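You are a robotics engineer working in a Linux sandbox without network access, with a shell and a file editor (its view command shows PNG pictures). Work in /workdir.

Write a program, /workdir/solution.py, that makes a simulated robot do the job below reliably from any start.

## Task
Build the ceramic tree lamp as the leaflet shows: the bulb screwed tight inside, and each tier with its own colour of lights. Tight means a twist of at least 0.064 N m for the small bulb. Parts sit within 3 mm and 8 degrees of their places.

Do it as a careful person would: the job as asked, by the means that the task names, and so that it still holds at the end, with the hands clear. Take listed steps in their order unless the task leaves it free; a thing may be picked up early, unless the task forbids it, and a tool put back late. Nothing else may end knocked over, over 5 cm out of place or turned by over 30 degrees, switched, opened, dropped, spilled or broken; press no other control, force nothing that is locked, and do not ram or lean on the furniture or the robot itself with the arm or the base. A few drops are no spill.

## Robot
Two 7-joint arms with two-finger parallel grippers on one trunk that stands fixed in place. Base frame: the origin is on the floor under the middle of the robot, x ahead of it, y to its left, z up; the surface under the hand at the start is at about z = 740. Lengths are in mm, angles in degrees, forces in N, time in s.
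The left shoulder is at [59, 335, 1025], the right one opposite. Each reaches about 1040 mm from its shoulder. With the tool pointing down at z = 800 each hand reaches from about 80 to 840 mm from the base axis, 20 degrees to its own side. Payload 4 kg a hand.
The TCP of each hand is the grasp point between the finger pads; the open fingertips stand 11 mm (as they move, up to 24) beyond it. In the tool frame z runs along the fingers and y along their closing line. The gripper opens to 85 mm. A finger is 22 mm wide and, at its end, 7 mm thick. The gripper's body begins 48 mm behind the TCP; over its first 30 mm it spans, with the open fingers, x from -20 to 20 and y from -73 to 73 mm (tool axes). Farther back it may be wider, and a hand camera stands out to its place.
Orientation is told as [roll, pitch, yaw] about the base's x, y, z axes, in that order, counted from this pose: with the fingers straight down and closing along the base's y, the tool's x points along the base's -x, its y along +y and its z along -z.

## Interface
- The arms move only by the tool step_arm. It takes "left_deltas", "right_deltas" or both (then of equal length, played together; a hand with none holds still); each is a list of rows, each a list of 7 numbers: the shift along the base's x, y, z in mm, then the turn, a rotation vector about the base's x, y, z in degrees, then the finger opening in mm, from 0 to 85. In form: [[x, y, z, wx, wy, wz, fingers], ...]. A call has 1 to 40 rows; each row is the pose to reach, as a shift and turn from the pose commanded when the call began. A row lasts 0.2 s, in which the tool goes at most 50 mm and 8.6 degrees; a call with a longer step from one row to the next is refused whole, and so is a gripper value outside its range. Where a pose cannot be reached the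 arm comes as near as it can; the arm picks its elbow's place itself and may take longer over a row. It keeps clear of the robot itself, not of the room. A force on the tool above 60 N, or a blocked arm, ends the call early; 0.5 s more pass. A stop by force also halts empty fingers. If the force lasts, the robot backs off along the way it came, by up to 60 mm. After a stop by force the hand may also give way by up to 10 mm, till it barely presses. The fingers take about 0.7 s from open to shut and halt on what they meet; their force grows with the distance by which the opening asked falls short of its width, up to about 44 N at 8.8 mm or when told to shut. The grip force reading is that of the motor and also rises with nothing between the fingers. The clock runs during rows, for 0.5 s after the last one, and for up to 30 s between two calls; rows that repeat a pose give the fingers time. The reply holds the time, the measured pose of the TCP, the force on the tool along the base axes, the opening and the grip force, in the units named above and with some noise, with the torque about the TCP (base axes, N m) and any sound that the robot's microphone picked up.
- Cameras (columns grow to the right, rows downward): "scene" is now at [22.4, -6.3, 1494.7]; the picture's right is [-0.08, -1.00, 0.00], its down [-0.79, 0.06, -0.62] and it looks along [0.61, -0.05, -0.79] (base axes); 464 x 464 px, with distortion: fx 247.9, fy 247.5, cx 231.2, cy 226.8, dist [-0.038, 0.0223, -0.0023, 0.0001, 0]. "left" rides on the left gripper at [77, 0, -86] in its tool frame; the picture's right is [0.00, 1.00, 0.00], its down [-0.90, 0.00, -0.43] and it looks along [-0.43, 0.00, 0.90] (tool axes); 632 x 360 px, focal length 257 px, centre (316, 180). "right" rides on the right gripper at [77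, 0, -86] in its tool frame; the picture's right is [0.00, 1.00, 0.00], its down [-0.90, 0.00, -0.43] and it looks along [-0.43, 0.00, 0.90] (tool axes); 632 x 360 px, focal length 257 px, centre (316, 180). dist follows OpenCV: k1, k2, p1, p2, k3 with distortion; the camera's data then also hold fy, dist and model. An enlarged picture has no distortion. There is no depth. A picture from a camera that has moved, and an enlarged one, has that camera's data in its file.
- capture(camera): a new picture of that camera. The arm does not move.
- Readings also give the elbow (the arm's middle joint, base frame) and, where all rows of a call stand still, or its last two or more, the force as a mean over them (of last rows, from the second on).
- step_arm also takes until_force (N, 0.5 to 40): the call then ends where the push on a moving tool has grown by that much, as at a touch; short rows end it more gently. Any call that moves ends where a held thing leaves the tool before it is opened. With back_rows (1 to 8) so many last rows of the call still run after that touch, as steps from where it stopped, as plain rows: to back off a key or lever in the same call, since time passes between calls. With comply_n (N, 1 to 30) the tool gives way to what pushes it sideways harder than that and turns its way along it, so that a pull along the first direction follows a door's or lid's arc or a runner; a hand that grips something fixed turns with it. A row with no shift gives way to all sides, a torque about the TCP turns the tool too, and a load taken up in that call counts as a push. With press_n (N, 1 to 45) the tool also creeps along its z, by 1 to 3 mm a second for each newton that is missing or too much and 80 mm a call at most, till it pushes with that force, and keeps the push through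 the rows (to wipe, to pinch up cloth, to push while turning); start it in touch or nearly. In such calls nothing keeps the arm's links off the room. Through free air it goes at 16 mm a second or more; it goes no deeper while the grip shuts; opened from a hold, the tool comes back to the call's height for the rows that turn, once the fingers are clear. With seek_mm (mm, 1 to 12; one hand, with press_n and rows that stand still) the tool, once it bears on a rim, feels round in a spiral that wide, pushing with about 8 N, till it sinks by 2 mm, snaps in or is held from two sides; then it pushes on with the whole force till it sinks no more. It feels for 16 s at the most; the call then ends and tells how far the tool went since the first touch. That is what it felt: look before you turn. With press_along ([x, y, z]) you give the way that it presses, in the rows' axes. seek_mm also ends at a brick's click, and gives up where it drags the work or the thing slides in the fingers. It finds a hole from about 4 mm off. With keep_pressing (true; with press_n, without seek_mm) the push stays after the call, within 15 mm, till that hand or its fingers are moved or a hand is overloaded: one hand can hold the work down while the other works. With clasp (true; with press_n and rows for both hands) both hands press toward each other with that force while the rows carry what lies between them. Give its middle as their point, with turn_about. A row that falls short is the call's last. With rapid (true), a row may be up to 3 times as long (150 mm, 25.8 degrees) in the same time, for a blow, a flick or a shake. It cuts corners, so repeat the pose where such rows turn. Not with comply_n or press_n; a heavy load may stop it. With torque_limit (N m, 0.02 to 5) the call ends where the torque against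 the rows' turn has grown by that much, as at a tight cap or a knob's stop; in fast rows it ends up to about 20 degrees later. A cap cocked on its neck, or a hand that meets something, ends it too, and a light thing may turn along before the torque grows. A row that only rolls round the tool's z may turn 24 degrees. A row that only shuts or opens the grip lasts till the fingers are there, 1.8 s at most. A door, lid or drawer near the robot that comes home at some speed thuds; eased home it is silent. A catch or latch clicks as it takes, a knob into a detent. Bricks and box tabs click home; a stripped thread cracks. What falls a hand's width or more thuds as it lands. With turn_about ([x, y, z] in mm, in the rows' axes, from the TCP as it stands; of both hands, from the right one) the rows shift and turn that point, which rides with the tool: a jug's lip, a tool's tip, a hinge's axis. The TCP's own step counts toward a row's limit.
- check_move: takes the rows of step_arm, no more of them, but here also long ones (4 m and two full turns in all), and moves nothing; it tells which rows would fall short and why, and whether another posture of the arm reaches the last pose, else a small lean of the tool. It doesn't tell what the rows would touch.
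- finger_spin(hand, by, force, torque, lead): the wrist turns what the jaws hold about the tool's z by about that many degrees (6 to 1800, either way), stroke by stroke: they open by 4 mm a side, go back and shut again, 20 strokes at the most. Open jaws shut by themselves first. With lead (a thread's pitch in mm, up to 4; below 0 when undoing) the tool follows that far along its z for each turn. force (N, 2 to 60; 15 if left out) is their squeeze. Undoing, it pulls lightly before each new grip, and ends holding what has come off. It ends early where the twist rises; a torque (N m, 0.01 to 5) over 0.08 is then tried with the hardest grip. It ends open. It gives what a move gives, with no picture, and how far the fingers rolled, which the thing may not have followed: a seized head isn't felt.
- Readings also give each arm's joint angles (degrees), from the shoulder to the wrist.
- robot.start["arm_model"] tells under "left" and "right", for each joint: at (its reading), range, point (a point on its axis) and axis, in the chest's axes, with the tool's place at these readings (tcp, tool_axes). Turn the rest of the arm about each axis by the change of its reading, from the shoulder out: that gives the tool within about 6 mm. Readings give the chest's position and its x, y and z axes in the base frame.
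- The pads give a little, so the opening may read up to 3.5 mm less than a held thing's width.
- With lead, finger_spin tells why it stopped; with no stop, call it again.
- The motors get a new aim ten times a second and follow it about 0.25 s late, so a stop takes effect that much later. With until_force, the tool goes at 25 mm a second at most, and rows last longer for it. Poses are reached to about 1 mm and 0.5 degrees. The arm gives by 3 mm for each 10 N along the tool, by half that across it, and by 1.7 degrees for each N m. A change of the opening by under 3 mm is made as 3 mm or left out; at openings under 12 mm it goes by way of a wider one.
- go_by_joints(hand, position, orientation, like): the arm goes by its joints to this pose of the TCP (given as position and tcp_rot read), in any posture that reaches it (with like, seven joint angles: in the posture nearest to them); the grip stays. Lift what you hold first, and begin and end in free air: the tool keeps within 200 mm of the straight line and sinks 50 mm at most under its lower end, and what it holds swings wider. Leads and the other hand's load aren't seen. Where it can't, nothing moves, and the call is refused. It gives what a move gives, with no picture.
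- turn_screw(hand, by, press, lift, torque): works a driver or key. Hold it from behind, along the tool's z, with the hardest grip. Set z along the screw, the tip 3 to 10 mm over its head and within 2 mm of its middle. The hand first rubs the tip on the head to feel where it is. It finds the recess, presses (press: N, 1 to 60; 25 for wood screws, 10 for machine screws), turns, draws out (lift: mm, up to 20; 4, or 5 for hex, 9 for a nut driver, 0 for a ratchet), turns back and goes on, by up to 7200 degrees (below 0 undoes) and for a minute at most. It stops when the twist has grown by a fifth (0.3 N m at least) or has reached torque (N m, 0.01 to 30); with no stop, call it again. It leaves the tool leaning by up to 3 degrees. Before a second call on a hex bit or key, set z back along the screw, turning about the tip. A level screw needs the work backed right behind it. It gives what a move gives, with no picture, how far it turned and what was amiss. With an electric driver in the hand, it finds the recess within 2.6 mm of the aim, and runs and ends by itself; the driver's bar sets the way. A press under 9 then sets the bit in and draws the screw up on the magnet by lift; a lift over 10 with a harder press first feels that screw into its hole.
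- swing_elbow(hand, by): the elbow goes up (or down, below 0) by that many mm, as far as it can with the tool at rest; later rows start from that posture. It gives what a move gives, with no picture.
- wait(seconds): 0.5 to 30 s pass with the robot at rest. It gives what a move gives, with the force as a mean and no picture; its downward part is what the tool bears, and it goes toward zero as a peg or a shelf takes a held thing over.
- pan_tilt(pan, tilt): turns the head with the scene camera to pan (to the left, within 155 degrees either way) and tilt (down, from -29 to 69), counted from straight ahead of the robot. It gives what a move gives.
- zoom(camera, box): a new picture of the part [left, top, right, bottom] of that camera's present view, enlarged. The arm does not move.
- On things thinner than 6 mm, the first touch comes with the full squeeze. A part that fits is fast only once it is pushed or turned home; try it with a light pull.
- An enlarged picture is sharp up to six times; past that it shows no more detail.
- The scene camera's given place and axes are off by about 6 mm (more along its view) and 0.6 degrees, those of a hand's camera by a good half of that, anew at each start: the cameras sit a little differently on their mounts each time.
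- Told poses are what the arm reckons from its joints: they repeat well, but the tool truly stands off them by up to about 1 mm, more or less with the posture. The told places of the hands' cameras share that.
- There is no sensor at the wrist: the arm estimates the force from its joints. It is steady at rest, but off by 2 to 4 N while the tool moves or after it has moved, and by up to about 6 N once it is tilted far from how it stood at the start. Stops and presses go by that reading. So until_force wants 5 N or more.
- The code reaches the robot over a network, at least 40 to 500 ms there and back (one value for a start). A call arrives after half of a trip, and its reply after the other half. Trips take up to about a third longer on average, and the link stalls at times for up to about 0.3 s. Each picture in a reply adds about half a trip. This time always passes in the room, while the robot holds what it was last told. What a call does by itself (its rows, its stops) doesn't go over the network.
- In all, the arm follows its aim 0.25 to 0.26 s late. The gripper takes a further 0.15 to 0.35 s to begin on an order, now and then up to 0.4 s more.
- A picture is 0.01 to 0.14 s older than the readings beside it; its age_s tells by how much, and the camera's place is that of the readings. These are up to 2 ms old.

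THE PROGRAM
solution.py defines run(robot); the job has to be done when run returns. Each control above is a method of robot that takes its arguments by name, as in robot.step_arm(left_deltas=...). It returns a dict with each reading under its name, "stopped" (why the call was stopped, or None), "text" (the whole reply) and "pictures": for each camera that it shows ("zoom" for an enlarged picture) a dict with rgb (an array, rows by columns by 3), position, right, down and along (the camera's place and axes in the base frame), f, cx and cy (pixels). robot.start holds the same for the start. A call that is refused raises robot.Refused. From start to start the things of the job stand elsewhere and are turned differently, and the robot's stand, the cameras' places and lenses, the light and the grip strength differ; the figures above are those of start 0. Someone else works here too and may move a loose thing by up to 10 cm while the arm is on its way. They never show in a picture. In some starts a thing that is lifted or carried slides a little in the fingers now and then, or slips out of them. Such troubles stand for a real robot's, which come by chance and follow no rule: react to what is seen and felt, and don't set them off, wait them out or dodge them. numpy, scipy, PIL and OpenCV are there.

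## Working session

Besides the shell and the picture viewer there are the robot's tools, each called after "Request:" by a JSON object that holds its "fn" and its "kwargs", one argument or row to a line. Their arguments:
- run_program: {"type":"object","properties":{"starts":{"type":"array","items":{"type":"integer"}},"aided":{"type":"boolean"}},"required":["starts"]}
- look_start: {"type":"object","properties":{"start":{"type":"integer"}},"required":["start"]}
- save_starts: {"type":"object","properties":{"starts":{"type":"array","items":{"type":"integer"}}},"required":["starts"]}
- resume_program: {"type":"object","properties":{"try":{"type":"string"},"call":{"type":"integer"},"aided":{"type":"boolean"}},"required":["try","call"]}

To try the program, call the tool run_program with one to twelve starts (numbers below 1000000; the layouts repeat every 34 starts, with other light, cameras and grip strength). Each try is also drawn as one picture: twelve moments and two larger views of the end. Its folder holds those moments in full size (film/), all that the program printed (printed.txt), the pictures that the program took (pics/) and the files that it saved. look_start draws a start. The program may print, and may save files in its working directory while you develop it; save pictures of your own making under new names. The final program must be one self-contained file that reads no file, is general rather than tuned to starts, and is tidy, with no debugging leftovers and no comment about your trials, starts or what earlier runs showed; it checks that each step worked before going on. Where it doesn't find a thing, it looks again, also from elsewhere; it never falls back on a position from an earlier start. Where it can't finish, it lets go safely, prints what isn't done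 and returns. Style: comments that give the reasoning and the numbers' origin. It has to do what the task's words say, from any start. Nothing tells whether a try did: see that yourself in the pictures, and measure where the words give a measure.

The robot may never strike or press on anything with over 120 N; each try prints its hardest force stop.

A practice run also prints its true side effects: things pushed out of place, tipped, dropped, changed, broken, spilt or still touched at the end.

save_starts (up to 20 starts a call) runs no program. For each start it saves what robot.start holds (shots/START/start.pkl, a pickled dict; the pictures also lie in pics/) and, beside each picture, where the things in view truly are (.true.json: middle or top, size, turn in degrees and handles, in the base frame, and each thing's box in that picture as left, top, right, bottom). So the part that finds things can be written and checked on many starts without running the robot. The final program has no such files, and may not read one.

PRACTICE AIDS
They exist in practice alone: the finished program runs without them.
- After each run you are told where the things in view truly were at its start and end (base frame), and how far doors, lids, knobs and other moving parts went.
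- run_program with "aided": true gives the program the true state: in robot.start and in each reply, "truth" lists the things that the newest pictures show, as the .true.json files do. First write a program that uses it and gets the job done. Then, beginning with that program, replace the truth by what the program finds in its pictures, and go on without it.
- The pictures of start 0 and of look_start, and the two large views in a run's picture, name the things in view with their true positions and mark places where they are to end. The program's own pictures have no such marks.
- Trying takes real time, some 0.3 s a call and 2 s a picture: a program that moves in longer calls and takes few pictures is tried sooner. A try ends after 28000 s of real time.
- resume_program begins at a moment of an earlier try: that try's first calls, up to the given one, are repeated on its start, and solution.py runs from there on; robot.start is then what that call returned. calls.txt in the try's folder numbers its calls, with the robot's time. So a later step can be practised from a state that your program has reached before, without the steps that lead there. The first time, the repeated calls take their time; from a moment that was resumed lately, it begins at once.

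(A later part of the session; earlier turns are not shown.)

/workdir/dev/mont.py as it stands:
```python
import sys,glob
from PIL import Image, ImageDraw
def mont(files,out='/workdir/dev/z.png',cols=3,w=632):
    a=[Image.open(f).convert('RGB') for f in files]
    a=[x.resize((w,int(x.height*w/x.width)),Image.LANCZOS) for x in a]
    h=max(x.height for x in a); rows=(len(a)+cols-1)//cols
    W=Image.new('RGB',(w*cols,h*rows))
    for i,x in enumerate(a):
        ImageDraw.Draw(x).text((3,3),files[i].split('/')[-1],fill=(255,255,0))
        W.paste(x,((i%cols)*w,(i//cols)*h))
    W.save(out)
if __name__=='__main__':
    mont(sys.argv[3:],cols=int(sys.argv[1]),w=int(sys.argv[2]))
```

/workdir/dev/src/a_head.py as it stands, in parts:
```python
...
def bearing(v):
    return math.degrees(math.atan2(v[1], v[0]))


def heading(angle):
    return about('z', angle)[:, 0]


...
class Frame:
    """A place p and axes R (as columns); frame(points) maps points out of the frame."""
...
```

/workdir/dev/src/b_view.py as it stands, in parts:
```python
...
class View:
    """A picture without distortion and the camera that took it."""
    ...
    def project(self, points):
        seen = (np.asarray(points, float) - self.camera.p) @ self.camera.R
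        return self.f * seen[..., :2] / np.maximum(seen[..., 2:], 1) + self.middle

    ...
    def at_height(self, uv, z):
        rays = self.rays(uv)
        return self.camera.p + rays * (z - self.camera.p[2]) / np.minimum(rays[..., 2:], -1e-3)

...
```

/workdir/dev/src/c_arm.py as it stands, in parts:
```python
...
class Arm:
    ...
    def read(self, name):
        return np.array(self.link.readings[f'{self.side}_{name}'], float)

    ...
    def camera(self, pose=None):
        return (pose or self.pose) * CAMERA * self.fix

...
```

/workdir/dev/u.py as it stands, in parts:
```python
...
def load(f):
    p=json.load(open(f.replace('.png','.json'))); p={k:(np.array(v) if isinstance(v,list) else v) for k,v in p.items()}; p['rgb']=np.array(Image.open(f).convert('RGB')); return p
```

View /workdir/dev/z2.png

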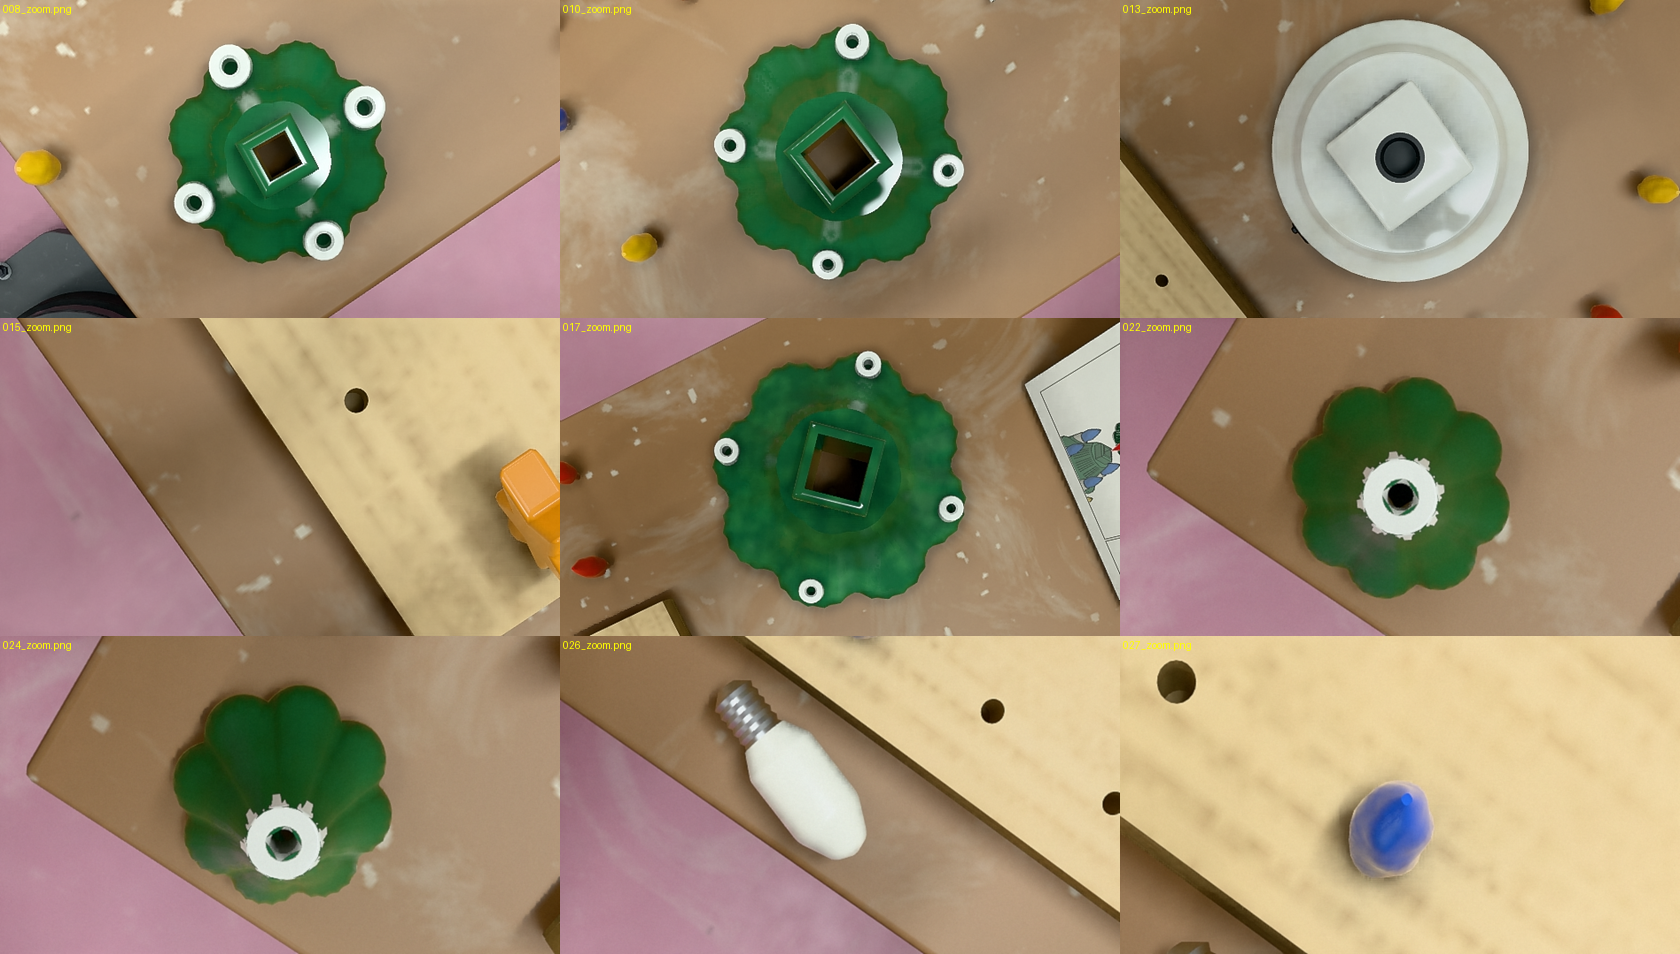

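View /workdir/dev/z.png

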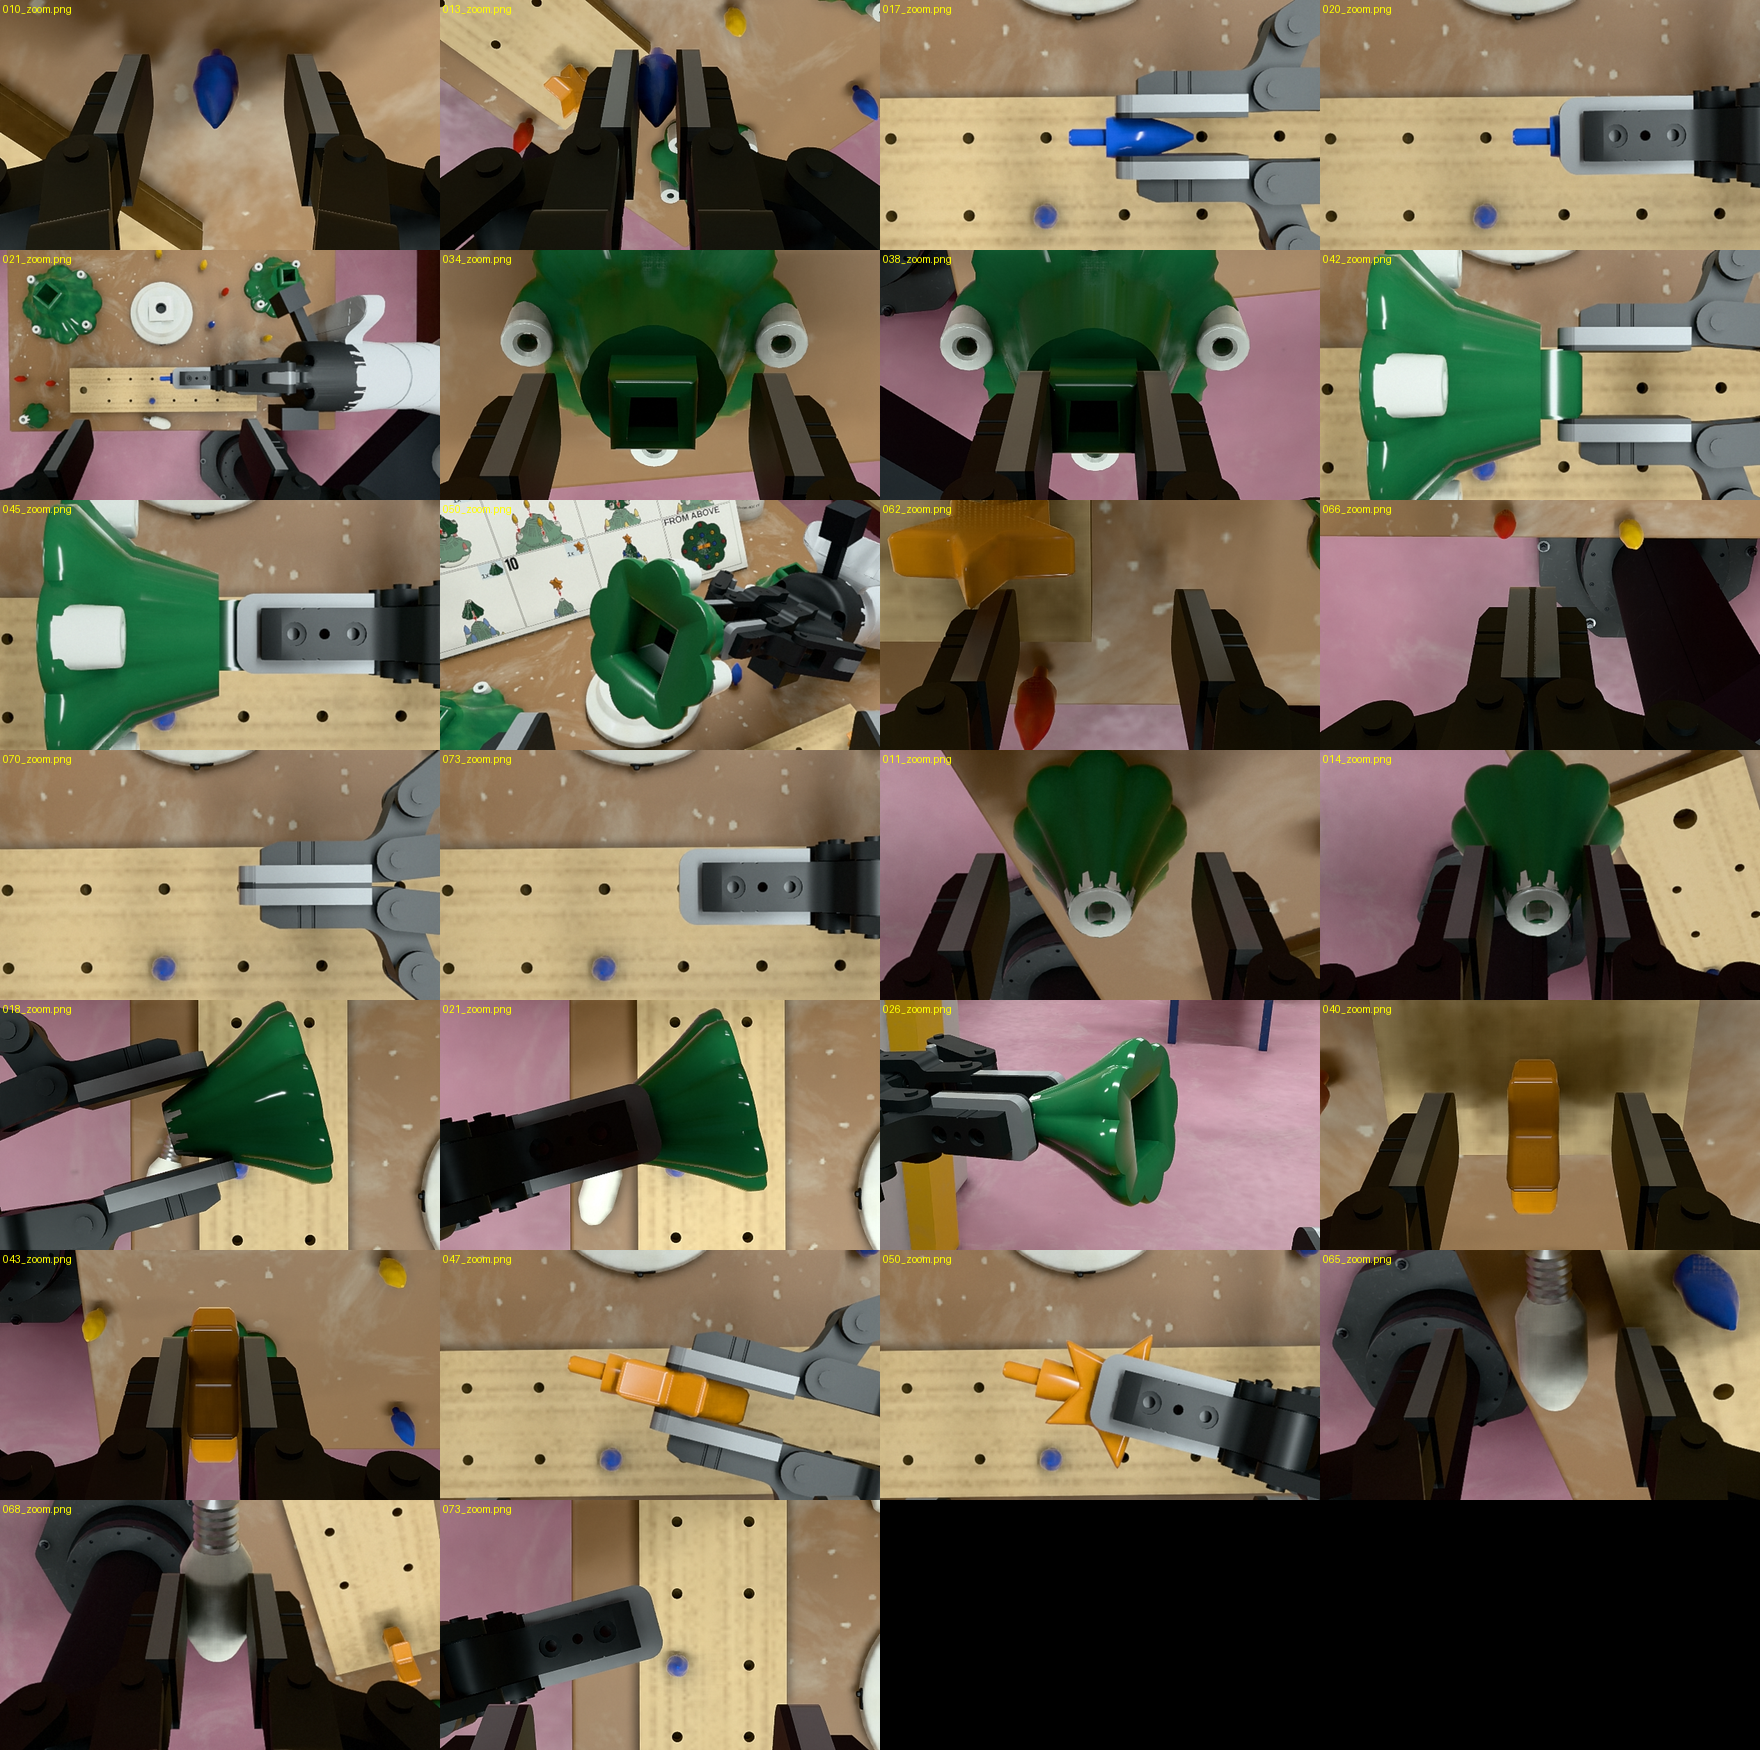

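```bash
cd /workdir; cat > dev/t2.py <<'E'
import sys; sys.path.insert(0,'dev'); from u import *
import glob
# colour of lights / tiers / base / table in all start pictures, via truth
rows={}
for s in range(34):
    st=pickle.load(open(f'shots/{s}/start.pkl','rb'))
    for cam in('left','right','scene'):
        pic=st['pictures'][cam]; T=json.load(open(f'shots/{s}/pics/000_{cam}.true.json'))['things']
        if cam=='scene': continue
        R=np.array([pic['right'],pic['down'],pic['along']]).T
        for t in T:
            c=np.array(t['centre']); 
            if 'light' in t['name']: c[2]+=2
            q=(c-pic['position'])@R; uv=pic['f']*q[:2]/q[2]+[pic['cx'],pic['cy']]
            u,v=uv.astype(int)
            if not(8<u<624 and 8<v<195): continue
            P=pic['rgb'][v-6:v+7,u-6:u+7].reshape(-1,3).astype(float)+1
            n=t['name'].split()[0]
            k={'red':P[:,0]/P[:,1],'blue':P[:,2]/P[:,0],'yellow':P[:,1]/P[:,2]*P[:,1]}.get(n,P.min(1) if n=='lamp' else P[:,1]/P[:,0])
            col=np.median(P[np.argsort(-k)[:15 if 'light' in t['name'] else 100]],0)
            rows.setdefault(n,[]).append(col)
        # table: median of ring
        if T:
            X=np.array([t['centre'] for t in T]).mean(0); X[2]=740
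            G=X+np.c_[np.random.uniform(-120,120,(800,2)),np.zeros(800)]; q=(G-pic['position'])@R; uv=(pic['f']*q[:,:2]/q[:,2:]+[pic['cx'],pic['cy']]).astype(int)
            ok=(uv[:,0]>0)&(uv[:,0]<632)&(uv[:,1]>0)&(uv[:,1]<195)
            if ok.sum()>200: rows.setdefault('table',[]).append(np.median(pic['rgb'][uv[ok,1],uv[ok,0]],0)+1)
for n,v in rows.items():
    v=np.array(v); print(n,len(v),'rgb',np.percentile(v,50,0),'max',np.percentile(v.max(1),[2,50,98]),'g/r',np.percentile(v[:,1]/v[:,0],[2,10,50,90,98]),'b/g',np.percentile(v[:,2]/v[:,1],[2,10,50,90,98]))
E
python3 dev/t2.py; python3 dev/mont.py 3 600 $(for s in 1 13 18 20 27 31; do ls runs/011_start$s/pics/*zoom.png | tail -1; done)
```

```text
red 122 rgb [153.  25.   6.] max [ 97.2  153.   186.58] g/r [0.08 0.1  0.17 0.21 0.24] b/g [0.04 0.12 0.23 0.42 0.83]
blue 144 rgb [ 17.  61. 143.] max [ 99.74 143.   181.  ] g/r [1.74 2.28 3.54 4.84 5.72] b/g [2.05 2.21 2.35 2.51 2.58]
table 66 rgb [191.5 165.  122.5] max [151.3 191.5 231.9] g/r [0.76 0.81 0.87 0.91 0.92] b/g [0.65 0.68 0.73 0.81 0.84]
medium 42 rgb [10.5  71.75 33.75] max [ 41.67  73.25 118.75] g/r [ 0.81  1.61  7.71 13.95 19.99] b/g [0.21 0.36 0.46 0.59 0.69]
yellow 135 rgb [178. 141.   2.] max [121.04 178.   217.28] g/r [0.72 0.75 0.78 0.82 0.83] b/g [0.01 0.01 0.02 0.05 0.08]
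small 30 rgb [35.75 88.75 53.25] max [ 35.88  88.75 132.23] g/r [1.42 1.64 2.42 7.61 8.92] b/g [0.32 0.42 0.59 0.72 0.8 ]
lamp 18 rgb [237.  245.5 234.5] max [204.52 245.5  256.  ] g/r [0.99 1.   1.03 1.06 1.07] b/g [0.93 0.93 0.96 0.98 1.  ]
star 13 rgb [163.5 124.   37. ] max [109.84 163.5  210.4 ] g/r [0.64 0.65 0.67 0.78 0.83] b/g [0.15 0.21 0.32 0.48 0.52]
large 2 rgb [12.   27.5   4.75] max [19.34 27.5  35.66] g/r [1.93 2.09 2.85 3.61 3.76] b/g [0.11 0.12 0.16 0.2  0.21]
tree 2 rgb [27.75 77.5  30.75] max [76.06 77.5  78.94] g/r [2.76 2.77 2.79 2.82 2.82] b/g [0.39 0.39 0.4  0.4  0.4 ]
```

View /workdir/dev/z.png

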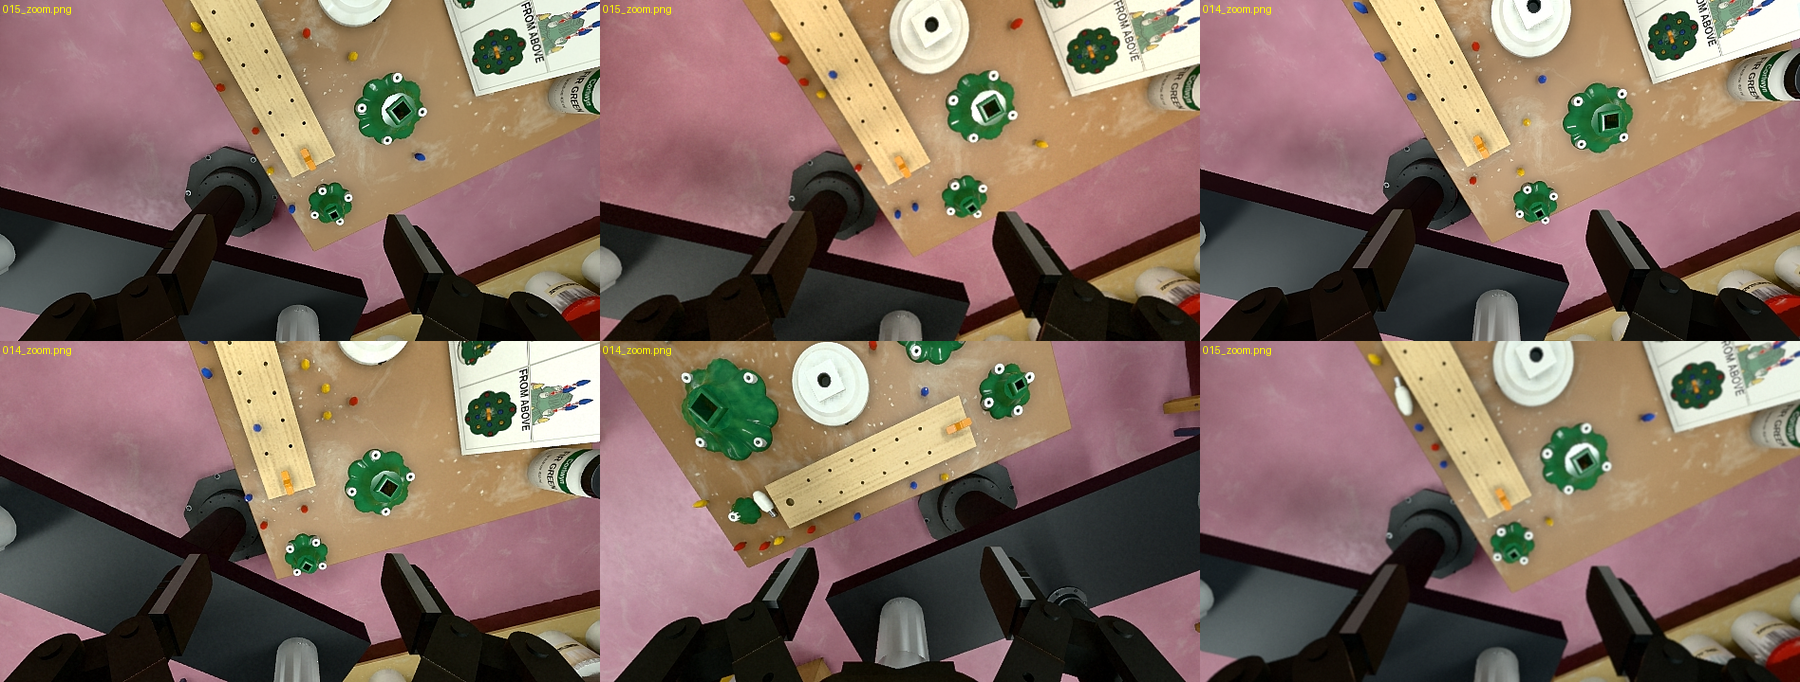

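```bash
cd /workdir; cat > dev/v.py <<'E'
import sys,pickle,json,glob; sys.path.insert(0,'/workdir/dev')
from PIL import Image
for _f in sorted(glob.glob('/workdir/dev/src/*.py')): exec(compile(open(_f).read(),_f,'exec'))
np.set_printoptions(precision=2,suppress=True,linewidth=200)
def load(f,fix=None):
    p=json.load(open(f.replace('.png','.json'))); p['rgb']=np.array(Image.open(f).convert('RGB')); return View(p,fix or Frame())
def show(ims,cols=3,w=None,out='/workdir/dev/z.png'):
    a=[]
    for x in ims:
        x=np.asarray(x)
        if x.dtype!=np.uint8: x=(np.clip(x,0,1)*255).astype(np.uint8) if x.max()<=1.5 else np.clip(x,0,255).astype(np.uint8)
        x=Image.fromarray(x).convert('RGB')
        a.append(x.resize((w,int(x.height*w/x.width)),Image.LANCZOS) if w else x)
    w=max(x.width for x in a); h=max(x.height for x in a); W=Image.new('RGB',(w*min(cols,len(a)),h*((len(a)+cols-1)//cols)))
    for i,x in enumerate(a): W.paste(x,((i%cols)*w,(i//cols)*h))
    W.save(out)
E
cat > dev/t3.py <<'E'
from v import *
def side(run,idx,span=(-35,35,-30,70),k=6):
    P=pickle.load(open(f'runs/{run}/pics.pkl','rb'))
    return P
for run in('008_start0','009_start0'):
    for i,(n,pic,(p,R),t) in enumerate(side(run,0)): print(run,i,n,np.array(p),np.array(R)[:,2],np.array(pic['position']),np.array(pic['along']))
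E
python3 dev/t3.py; sed -n 1,60p dev/e4.py
```

```text
008_start0 0 light before [ 567.  -184.5  777. ] [-0. -0. -1.] [ 643.7 -184.1  864.2] [-0.43 -0.   -0.9 ]
008_start0 1 light held [ 567.3 -184.4  927. ] [ 0. -0. -1.] [ 644.  -184.1 1013.8] [-0.43 -0.   -0.9 ]
008_start0 2 light side [ 577.   -15.6 1079.6] [ 0.3  -0.3  -0.91] [ 600.2  -39.  1190. ] [-0.    0.01 -1.  ]
008_start0 3 light side2 [ 576.9  -15.7 1079.6] [ 0.3  -0.3  -0.91] [ 600.1  -39.2 1190. ] [-0.    0.01 -1.  ]
008_start0 4 hand [ 576.9  -15.7 1079.6] [ 0.3  -0.3  -0.91] [ 600.2  -39.2 1189.9] [-0.    0.01 -1.  ]
008_start0 5 small before [ 384.8 -219.8  812.4] [ 0.  0. -1.] [ 444.2 -171.4  899.5] [-0.33 -0.27 -0.9 ]
008_start0 6 small held [ 384.2 -219.8  963.4] [ 0. -0. -1.] [ 443.9 -171.1 1050.2] [-0.33 -0.27 -0.9 ]
008_start0 7 small side [ 576.1  -15.5 1079.9] [ 0.3  -0.3  -0.91] [ 599.5  -38.7 1190.3] [-0.01  0.   -1.  ]
008_start0 8 small side2 [ 576.   -15.6 1079.6] [ 0.3  -0.3  -0.91] [ 599.5  -38.8 1190. ] [-0.01  0.   -1.  ]
008_start0 9 small under [ 558.    72.1 1035.2] [ 0.32 -0.88 -0.34] [ 539.   123.8 1136.9] [ 0.24 -0.66 -0.71]
008_start0 10 star before [ 438.3 -130.1  796.3] [-0.  0. -1.] [ 493.1 -184.5  883. ] [-0.31  0.3  -0.9 ]
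008_start0 11 star held [ 438.6 -129.9  947.1] [ 0.01  0.   -1.  ] [ 492.2 -184.1 1034.2] [-0.3  0.3 -0.9]
008_start0 12 star side [ 576.2  -14.9 1079.5] [ 0.3  -0.3  -0.91] [ 600.   -38.5 1189.9] [-0.01  0.01 -1.  ]
008_start0 13 star side2 [ 576.3  -15.  1079.5] [ 0.3  -0.3  -0.91] [ 600.1  -38.6 1189.9] [-0.01  0.01 -1.  ]
009_start0 0 tip before [737.  207.9 789.7] [ 0. -0. -1.] [809.1 235.6 876.3] [-0.4  -0.15 -0.9 ]
009_start0 1 tip held [737.  208.6 939.7] [ 0. -0. -1.] [ 808.9  236.3 1026.4] [-0.4  -0.15 -0.9 ]
009_start0 2 tip side [ 576.3   15.7 1120.6] [ 0.3  0.3 -0.9] [ 599.    38.7 1232.1] [-0.   -0.01 -1.  ]
009_start0 3 tip side2 [ 576.3   15.8 1120.5] [ 0.3  0.3 -0.9] [ 599.1   38.9 1231.9] [-0.   -0.01 -1.  ]
009_start0 4 tip under [ 530.6  -80.  1068.9] [ 0.5   0.87 -0.  ] [ 488.4 -155.  1146.6] [ 0.45  0.78 -0.43]
009_start0 5 star before [ 474.2 -129.3  799. ] [-0. -0. -1.] [528.7 -74.9 885.5] [-0.31 -0.3  -0.9 ]
009_start0 6 star held [ 474.2 -129.   948.7] [-0.  0. -1.] [ 528.7  -74.8 1035.4] [-0.31 -0.3  -0.9 ]
009_start0 7 star side [ 576.4  -16.5 1120.6] [ 0.29 -0.3  -0.91] [ 600.6  -39.4 1231.2] [-0.01  0.   -1.  ]
009_start0 8 star side2 [ 576.4  -16.5 1120.6] [ 0.29 -0.3  -0.91] [ 600.6  -39.4 1231.3] [-0.01  0.   -1.  ]
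009_start0 9 bulb before [546.3  42.2 779.7] [ 0.01 -0.01 -1.  ] [615.   76.5 866.2] [-0.38 -0.19 -0.9 ]
009_start0 10 bulb held [545.6  42.5 929. ] [ 0. -0. -1.] [ 614.1   77.  1015.1] [-0.38 -0.19 -0.9 ]
009_start0 11 bulb side2 [ 576.3   16.3 1119.5] [ 0.3   0.3  -0.91] [ 599.9   40.2 1230.8] [-0.01 -0.01 -1.  ]
def Rz(a): return Rot.from_euler('z',a,degrees=True).as_matrix()
def run(robot):
    b=B(robot)
    b.turn('right',-90); b.turn('right',-90)
    b.turn('left',90);b.turn('left',90)
    for h,nm,P,az,ztip,op in (('left','tip',[737,208],21,766,50),('right','star',[473.8,-130],45,775,40),('left','bulb',[546,42],26,743,45)):
        o='right' if h=='left' else 'left'; s=1 if h=='right' else -1
        b.move(o,[450,300*s,1050],tool(0))
        b.move(h,[*P,900],tool(az),g=op)
        b.move(h,[*P,ztip+24],tool(az),v=15,until_force=8)
        b.zoom(h,[*P,770],32,nm+' before')
        b.move(h,g=0)
        p0,Rg=b.pose(h)
        b.move(h,p0+[0,0,150],v=20)
        b.zoom(h,[*P,920],32,nm+' held')
        Q=np.array([600,-40*s,1000.])
        R=tool(30*s,90); b.move(h,Q-R[:,2]*24,R)
        R2=tool(-45*s,25); b.move(o,Q+[0,0,230]-R2@[77,0,-86],R2)
        if nm!='bulb': b.zoom(o,Q,36,nm+' side')
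        R=R@Rz(90*s); b.move(h,Q-R[:,2]*24,R); b.zoom(o,Q,36,nm+' side2')
        R=tool(30*s,90); b.move(h,Q-R[:,2]*24,R)
        if nm=='tip':
            R=tool(60*s,100); b.move(h,Q+[0,0,40]-R[:,2]*24,R)
            R2=tool(60,90); al=R2@np.array([-.43,0,.9028]); b.move(o,Q+[0,0,40]-al*250-R2@[77,0,-86],R2); b.zoom(o,Q+[0,0,40]+R[:,2]*20,40,nm+' under')
        b.move(o,[450,300*s,1050],tool(0))
        b.move(h,p0+[0,0,150],Rg)
        b.move(h,p0+[0,0,10],Rg,v=30)
        b.move(h,p0,Rg,v=3)
        b.move(h,g=op)
        b.move(h,p0+[0,0,150],Rg)
```

```bash
cd /workdir; cat > dev/t3.py <<'E'
from v import *
A=pickle.load(open('runs/008_start0/pics.pkl','rb')); B=pickle.load(open('runs/009_start0/pics.pkl','rb')); C=pickle.load(open('runs/006_start0/pics.pkl','rb'))
def rect(pic,z,k=8,half=(45,32),c=None,ang=None):
    v=View(pic); c=v.at_height(np.array([316,180]),z) if c is None else c
    a=bearing(v.camera.R[:,0]) if ang is None else ang
    X,Y=np.meshgrid(np.arange(-half[0]*k,half[0]*k)/k,np.arange(-half[1]*k,half[1]*k)/k)
    G=c+X[...,None]*heading(a)+Y[...,None]*heading(a-90); uv=v.project(G).astype(np.float32)
    im=cv2.remap(v.rgb,uv[...,0],uv[...,1],cv2.INTER_LINEAR).copy()
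    for i in range(0,im.shape[1],5*k): im[:,i]=im[:,i]//2+(120 if i%(10*k)==0 else 40)
    for i in range(0,im.shape[0],5*k): im[i]=im[i]//2+(120 if i%(10*k)==0 else 40)
    return im
print([x[0] for x in C])
show([rect(A[2][1],1000,half=(45,30)),rect(A[7][1],1000,half=(45,30)),rect(B[2][1],1000,half=(45,30),ang=bearing(View(B[2][1]).camera.R[:,0])-15),rect(B[8][1],1000,half=(45,30),ang=bearing(View(B[8][1]).camera.R[:,0])-15),rect(C[7][1],751,half=(45,30),ang=26)],2)
E
python3 dev/t3.py
```

```text
['small', 'medium', 'base', 'star', 'large', 'tip', 'tip', 'bulb', 'light']
```

View /workdir/dev/z.png

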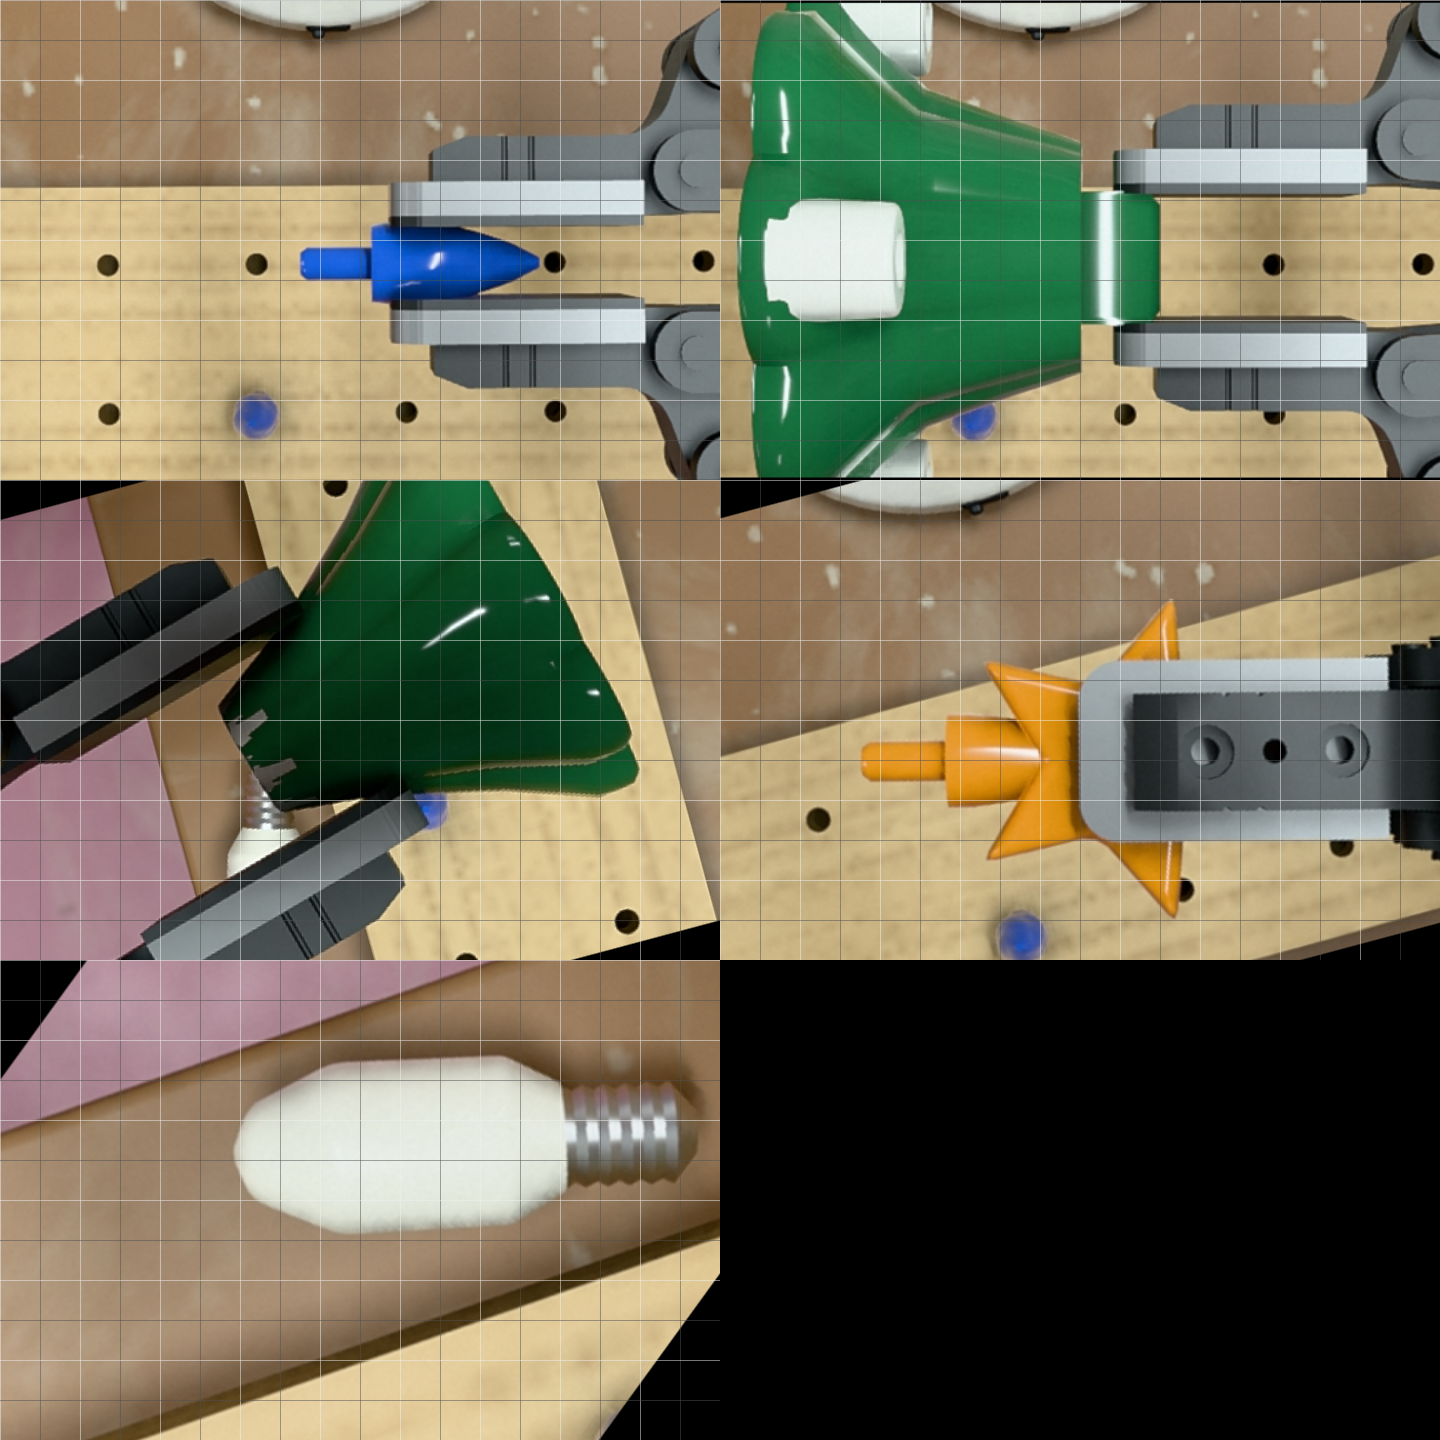

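```bash
cd /workdir
cat > dev/t3.py <<'E'
from v import *
A=pickle.load(open('runs/008_start0/pics.pkl','rb')); B=pickle.load(open('runs/009_start0/pics.pkl','rb')); C=pickle.load(open('runs/006_start0/pics.pkl','rb'))
def crop(pic,uv,h):
    u,v=uv; return cv2.resize(pic['rgb'][max(0,v-h):v+h,u-h:u+h],(240,240),interpolation=cv2.INTER_CUBIC)
k=632/560; K=632/440
ims=[crop(C[0][1],(int(230*k),int(66*k)),32),crop(C[0][1],(int(323*k),int(241*k)),32),crop(C[1][1],(int(170*k),int(145*k)),26),crop(C[4][1],(int(308*k),int(46*k)),20),crop(C[2][1],(int(280*k),int(157*k)),40),crop(C[5][1],(int(280*k),int(178*k)),52),
crop(A[5][1],(int(88*K),int(92*K)),50),crop(A[6][1],(int(343*K),int(96*K)),50),crop(B[0][1],(int(220*K),int(162*K)),55),crop(C[8][1],(int(56*k),int(46*k)),40),crop(C[3][1],(int(356*k),int(82*k)),25),crop(C[2][1],(int(176*k),int(230*k)),25)]
show(ims,6)
E
python3 dev/t3.py
```

```text
(no output)
```

View /workdir/dev/z.png

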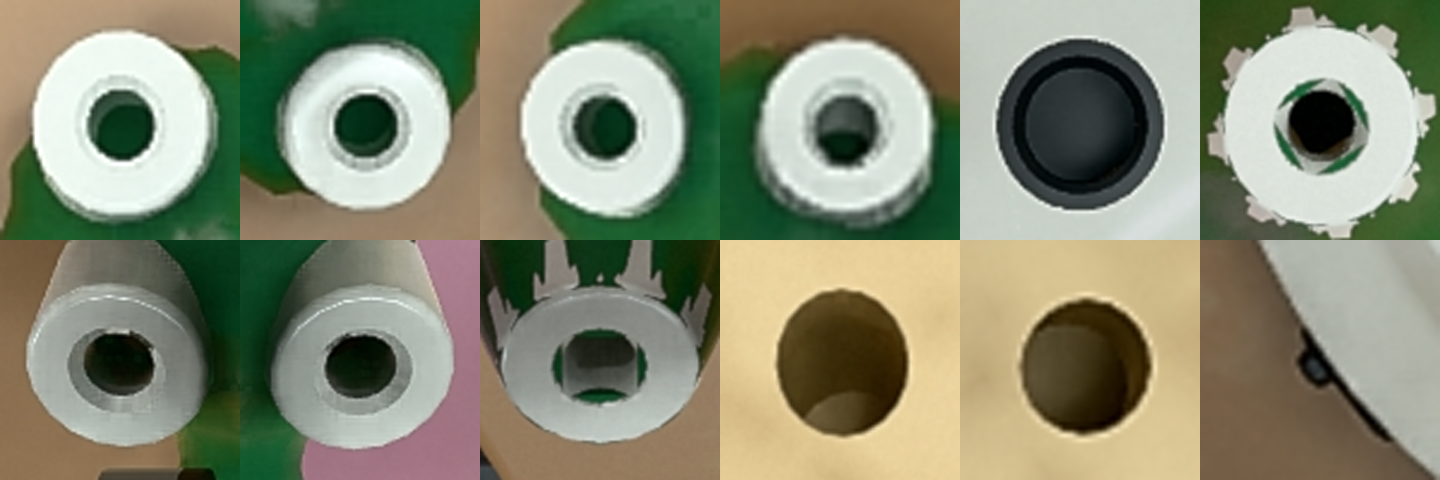

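```bash
cd /workdir; cat runs/011_start1/pics/012_zoom.json; echo; cat runs/011_start1/pics/011_scene.json; echo
cat > dev/t4.py <<'E'
from v import *
import collections
S=collections.defaultdict(list)
for s in range(34):
    T={}
    for cam in('left','right','scene'):
        for t in json.load(open(f'shots/{s}/pics/000_{cam}.true.json'))['things']: T[(t['name'],tuple(t['centre']))]=t
    T=list(T.values()); b=[t for t in T if 'base' in t['name']][0]
    st=[t for t in T if 'star' in t['name']]
    ya=st[0]['yaw'] if st else None
    print(s,b['centre'][:2],b['yaw'],ya,len(T),[(t['name'][:8],t['centre'],t['yaw'],t['tilt'],t['size']) for t in T if 'bulb' in t['name']][:1], set(t['name'] for t in T if not any(k in t['name'] for k in('light','tier','base','star','bulb','tip'))))
E
python3 dev/t4.py | cut -c1-200
```

```text
{"position": [21.7, -29.4, 1500.9], "right": [-0.3533, -0.9355, 0.0], "down": [-0.691, 0.261, -0.6741], "along": [0.6306, -0.2382, -0.7387], "f": 447.8, "cx": 244.7, "cy": 232.4, "age_s": 0.05}
{"position": [21.7, -29.4, 1500.9], "right": [-0.3533, -0.9355, 0.0], "down": [-0.691, 0.261, -0.6741], "along": [0.6306, -0.2382, -0.7387], "f": 221.8, "cx": 231.2, "cy": 226.8, "fy": 221.5, "dist": [-0.038, 0.0223, -0.0023, 0.0001, 0], "model": "radial", "age_s": 0.028}
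0 [698.0, -122.0] -134.0 None 16 [] set()
1 [721.0, -227.0] -39.0 None 16 [] set()
2 [689.0, -187.0] -135.0 None 16 [] set()
3 [715.0, -133.0] -142.0 None 16 [] set()
4 [605.0, -176.0] 49.0 -135.0 16 [] set()
5 [619.0, -244.0] -136.0 -135.0 16 [] set()
6 [654.0, -81.0] -135.0 None 16 [] set()
7 [689.0, -258.0] -135.0 None 16 [] set()
8 [581.0, -146.0] -132.0 -135.0 16 [] set()
9 [605.0, -112.0] -130.0 -135.0 16 [('small bu', [750.0, -164.0, 751.0], -135.0, 90, [22.0, 22.0, 59.0])] set()
10 [577.0, -80.0] -136.0 None 16 [] set()
11 [468.0, 267.0] -92.0 -90.0 16 [] set()
12 [658.0, -97.0] 137.0 -135.0 16 [] set()
13 [654.0, -223.0] -135.0 None 16 [] set()
14 [667.0, -80.0] -133.0 None 16 [] set()
15 [707.0, -76.0] 40.0 None 16 [] set()
16 [658.0, -231.0] 138.0 None 16 [] set()
17 [647.0, -63.0] -137.0 None 16 [] set()
18 [623.0, -217.0] 134.0 None 16 [] set()
19 [671.0, -239.0] 136.0 None 16 [] set()
20 [683.0, -131.0] -45.0 None 16 [] set()
21 [655.0, -213.0] -133.0 None 16 [] set()
22 [470.0, 255.0] -90.0 None 16 [] set()
23 [614.0, -175.0] -138.0 None 16 [] set()
24 [654.0, -152.0] -135.0 None 16 [] set()
25 [619.0, -117.0] -37.0 None 16 [] set()
26 [683.0, -52.0] -130.0 None 16 [] set()
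27 [520.0, 255.0] -90.0 None 16 [] set()
28 [668.0, -83.0] -137.0 -135.0 16 [] set()
29 [554.0, -166.0] -128.0 -135.0 16 [] set()
30 [604.0, -210.0] -135.0 -135.0 16 [] set()
31 [654.0, -223.0] -135.0 None 16 [] set()
32 [683.0, -189.0] -140.0 None 16 [] set()
33 [669.0, -80.0] 65.0 None 16 [] set()
```

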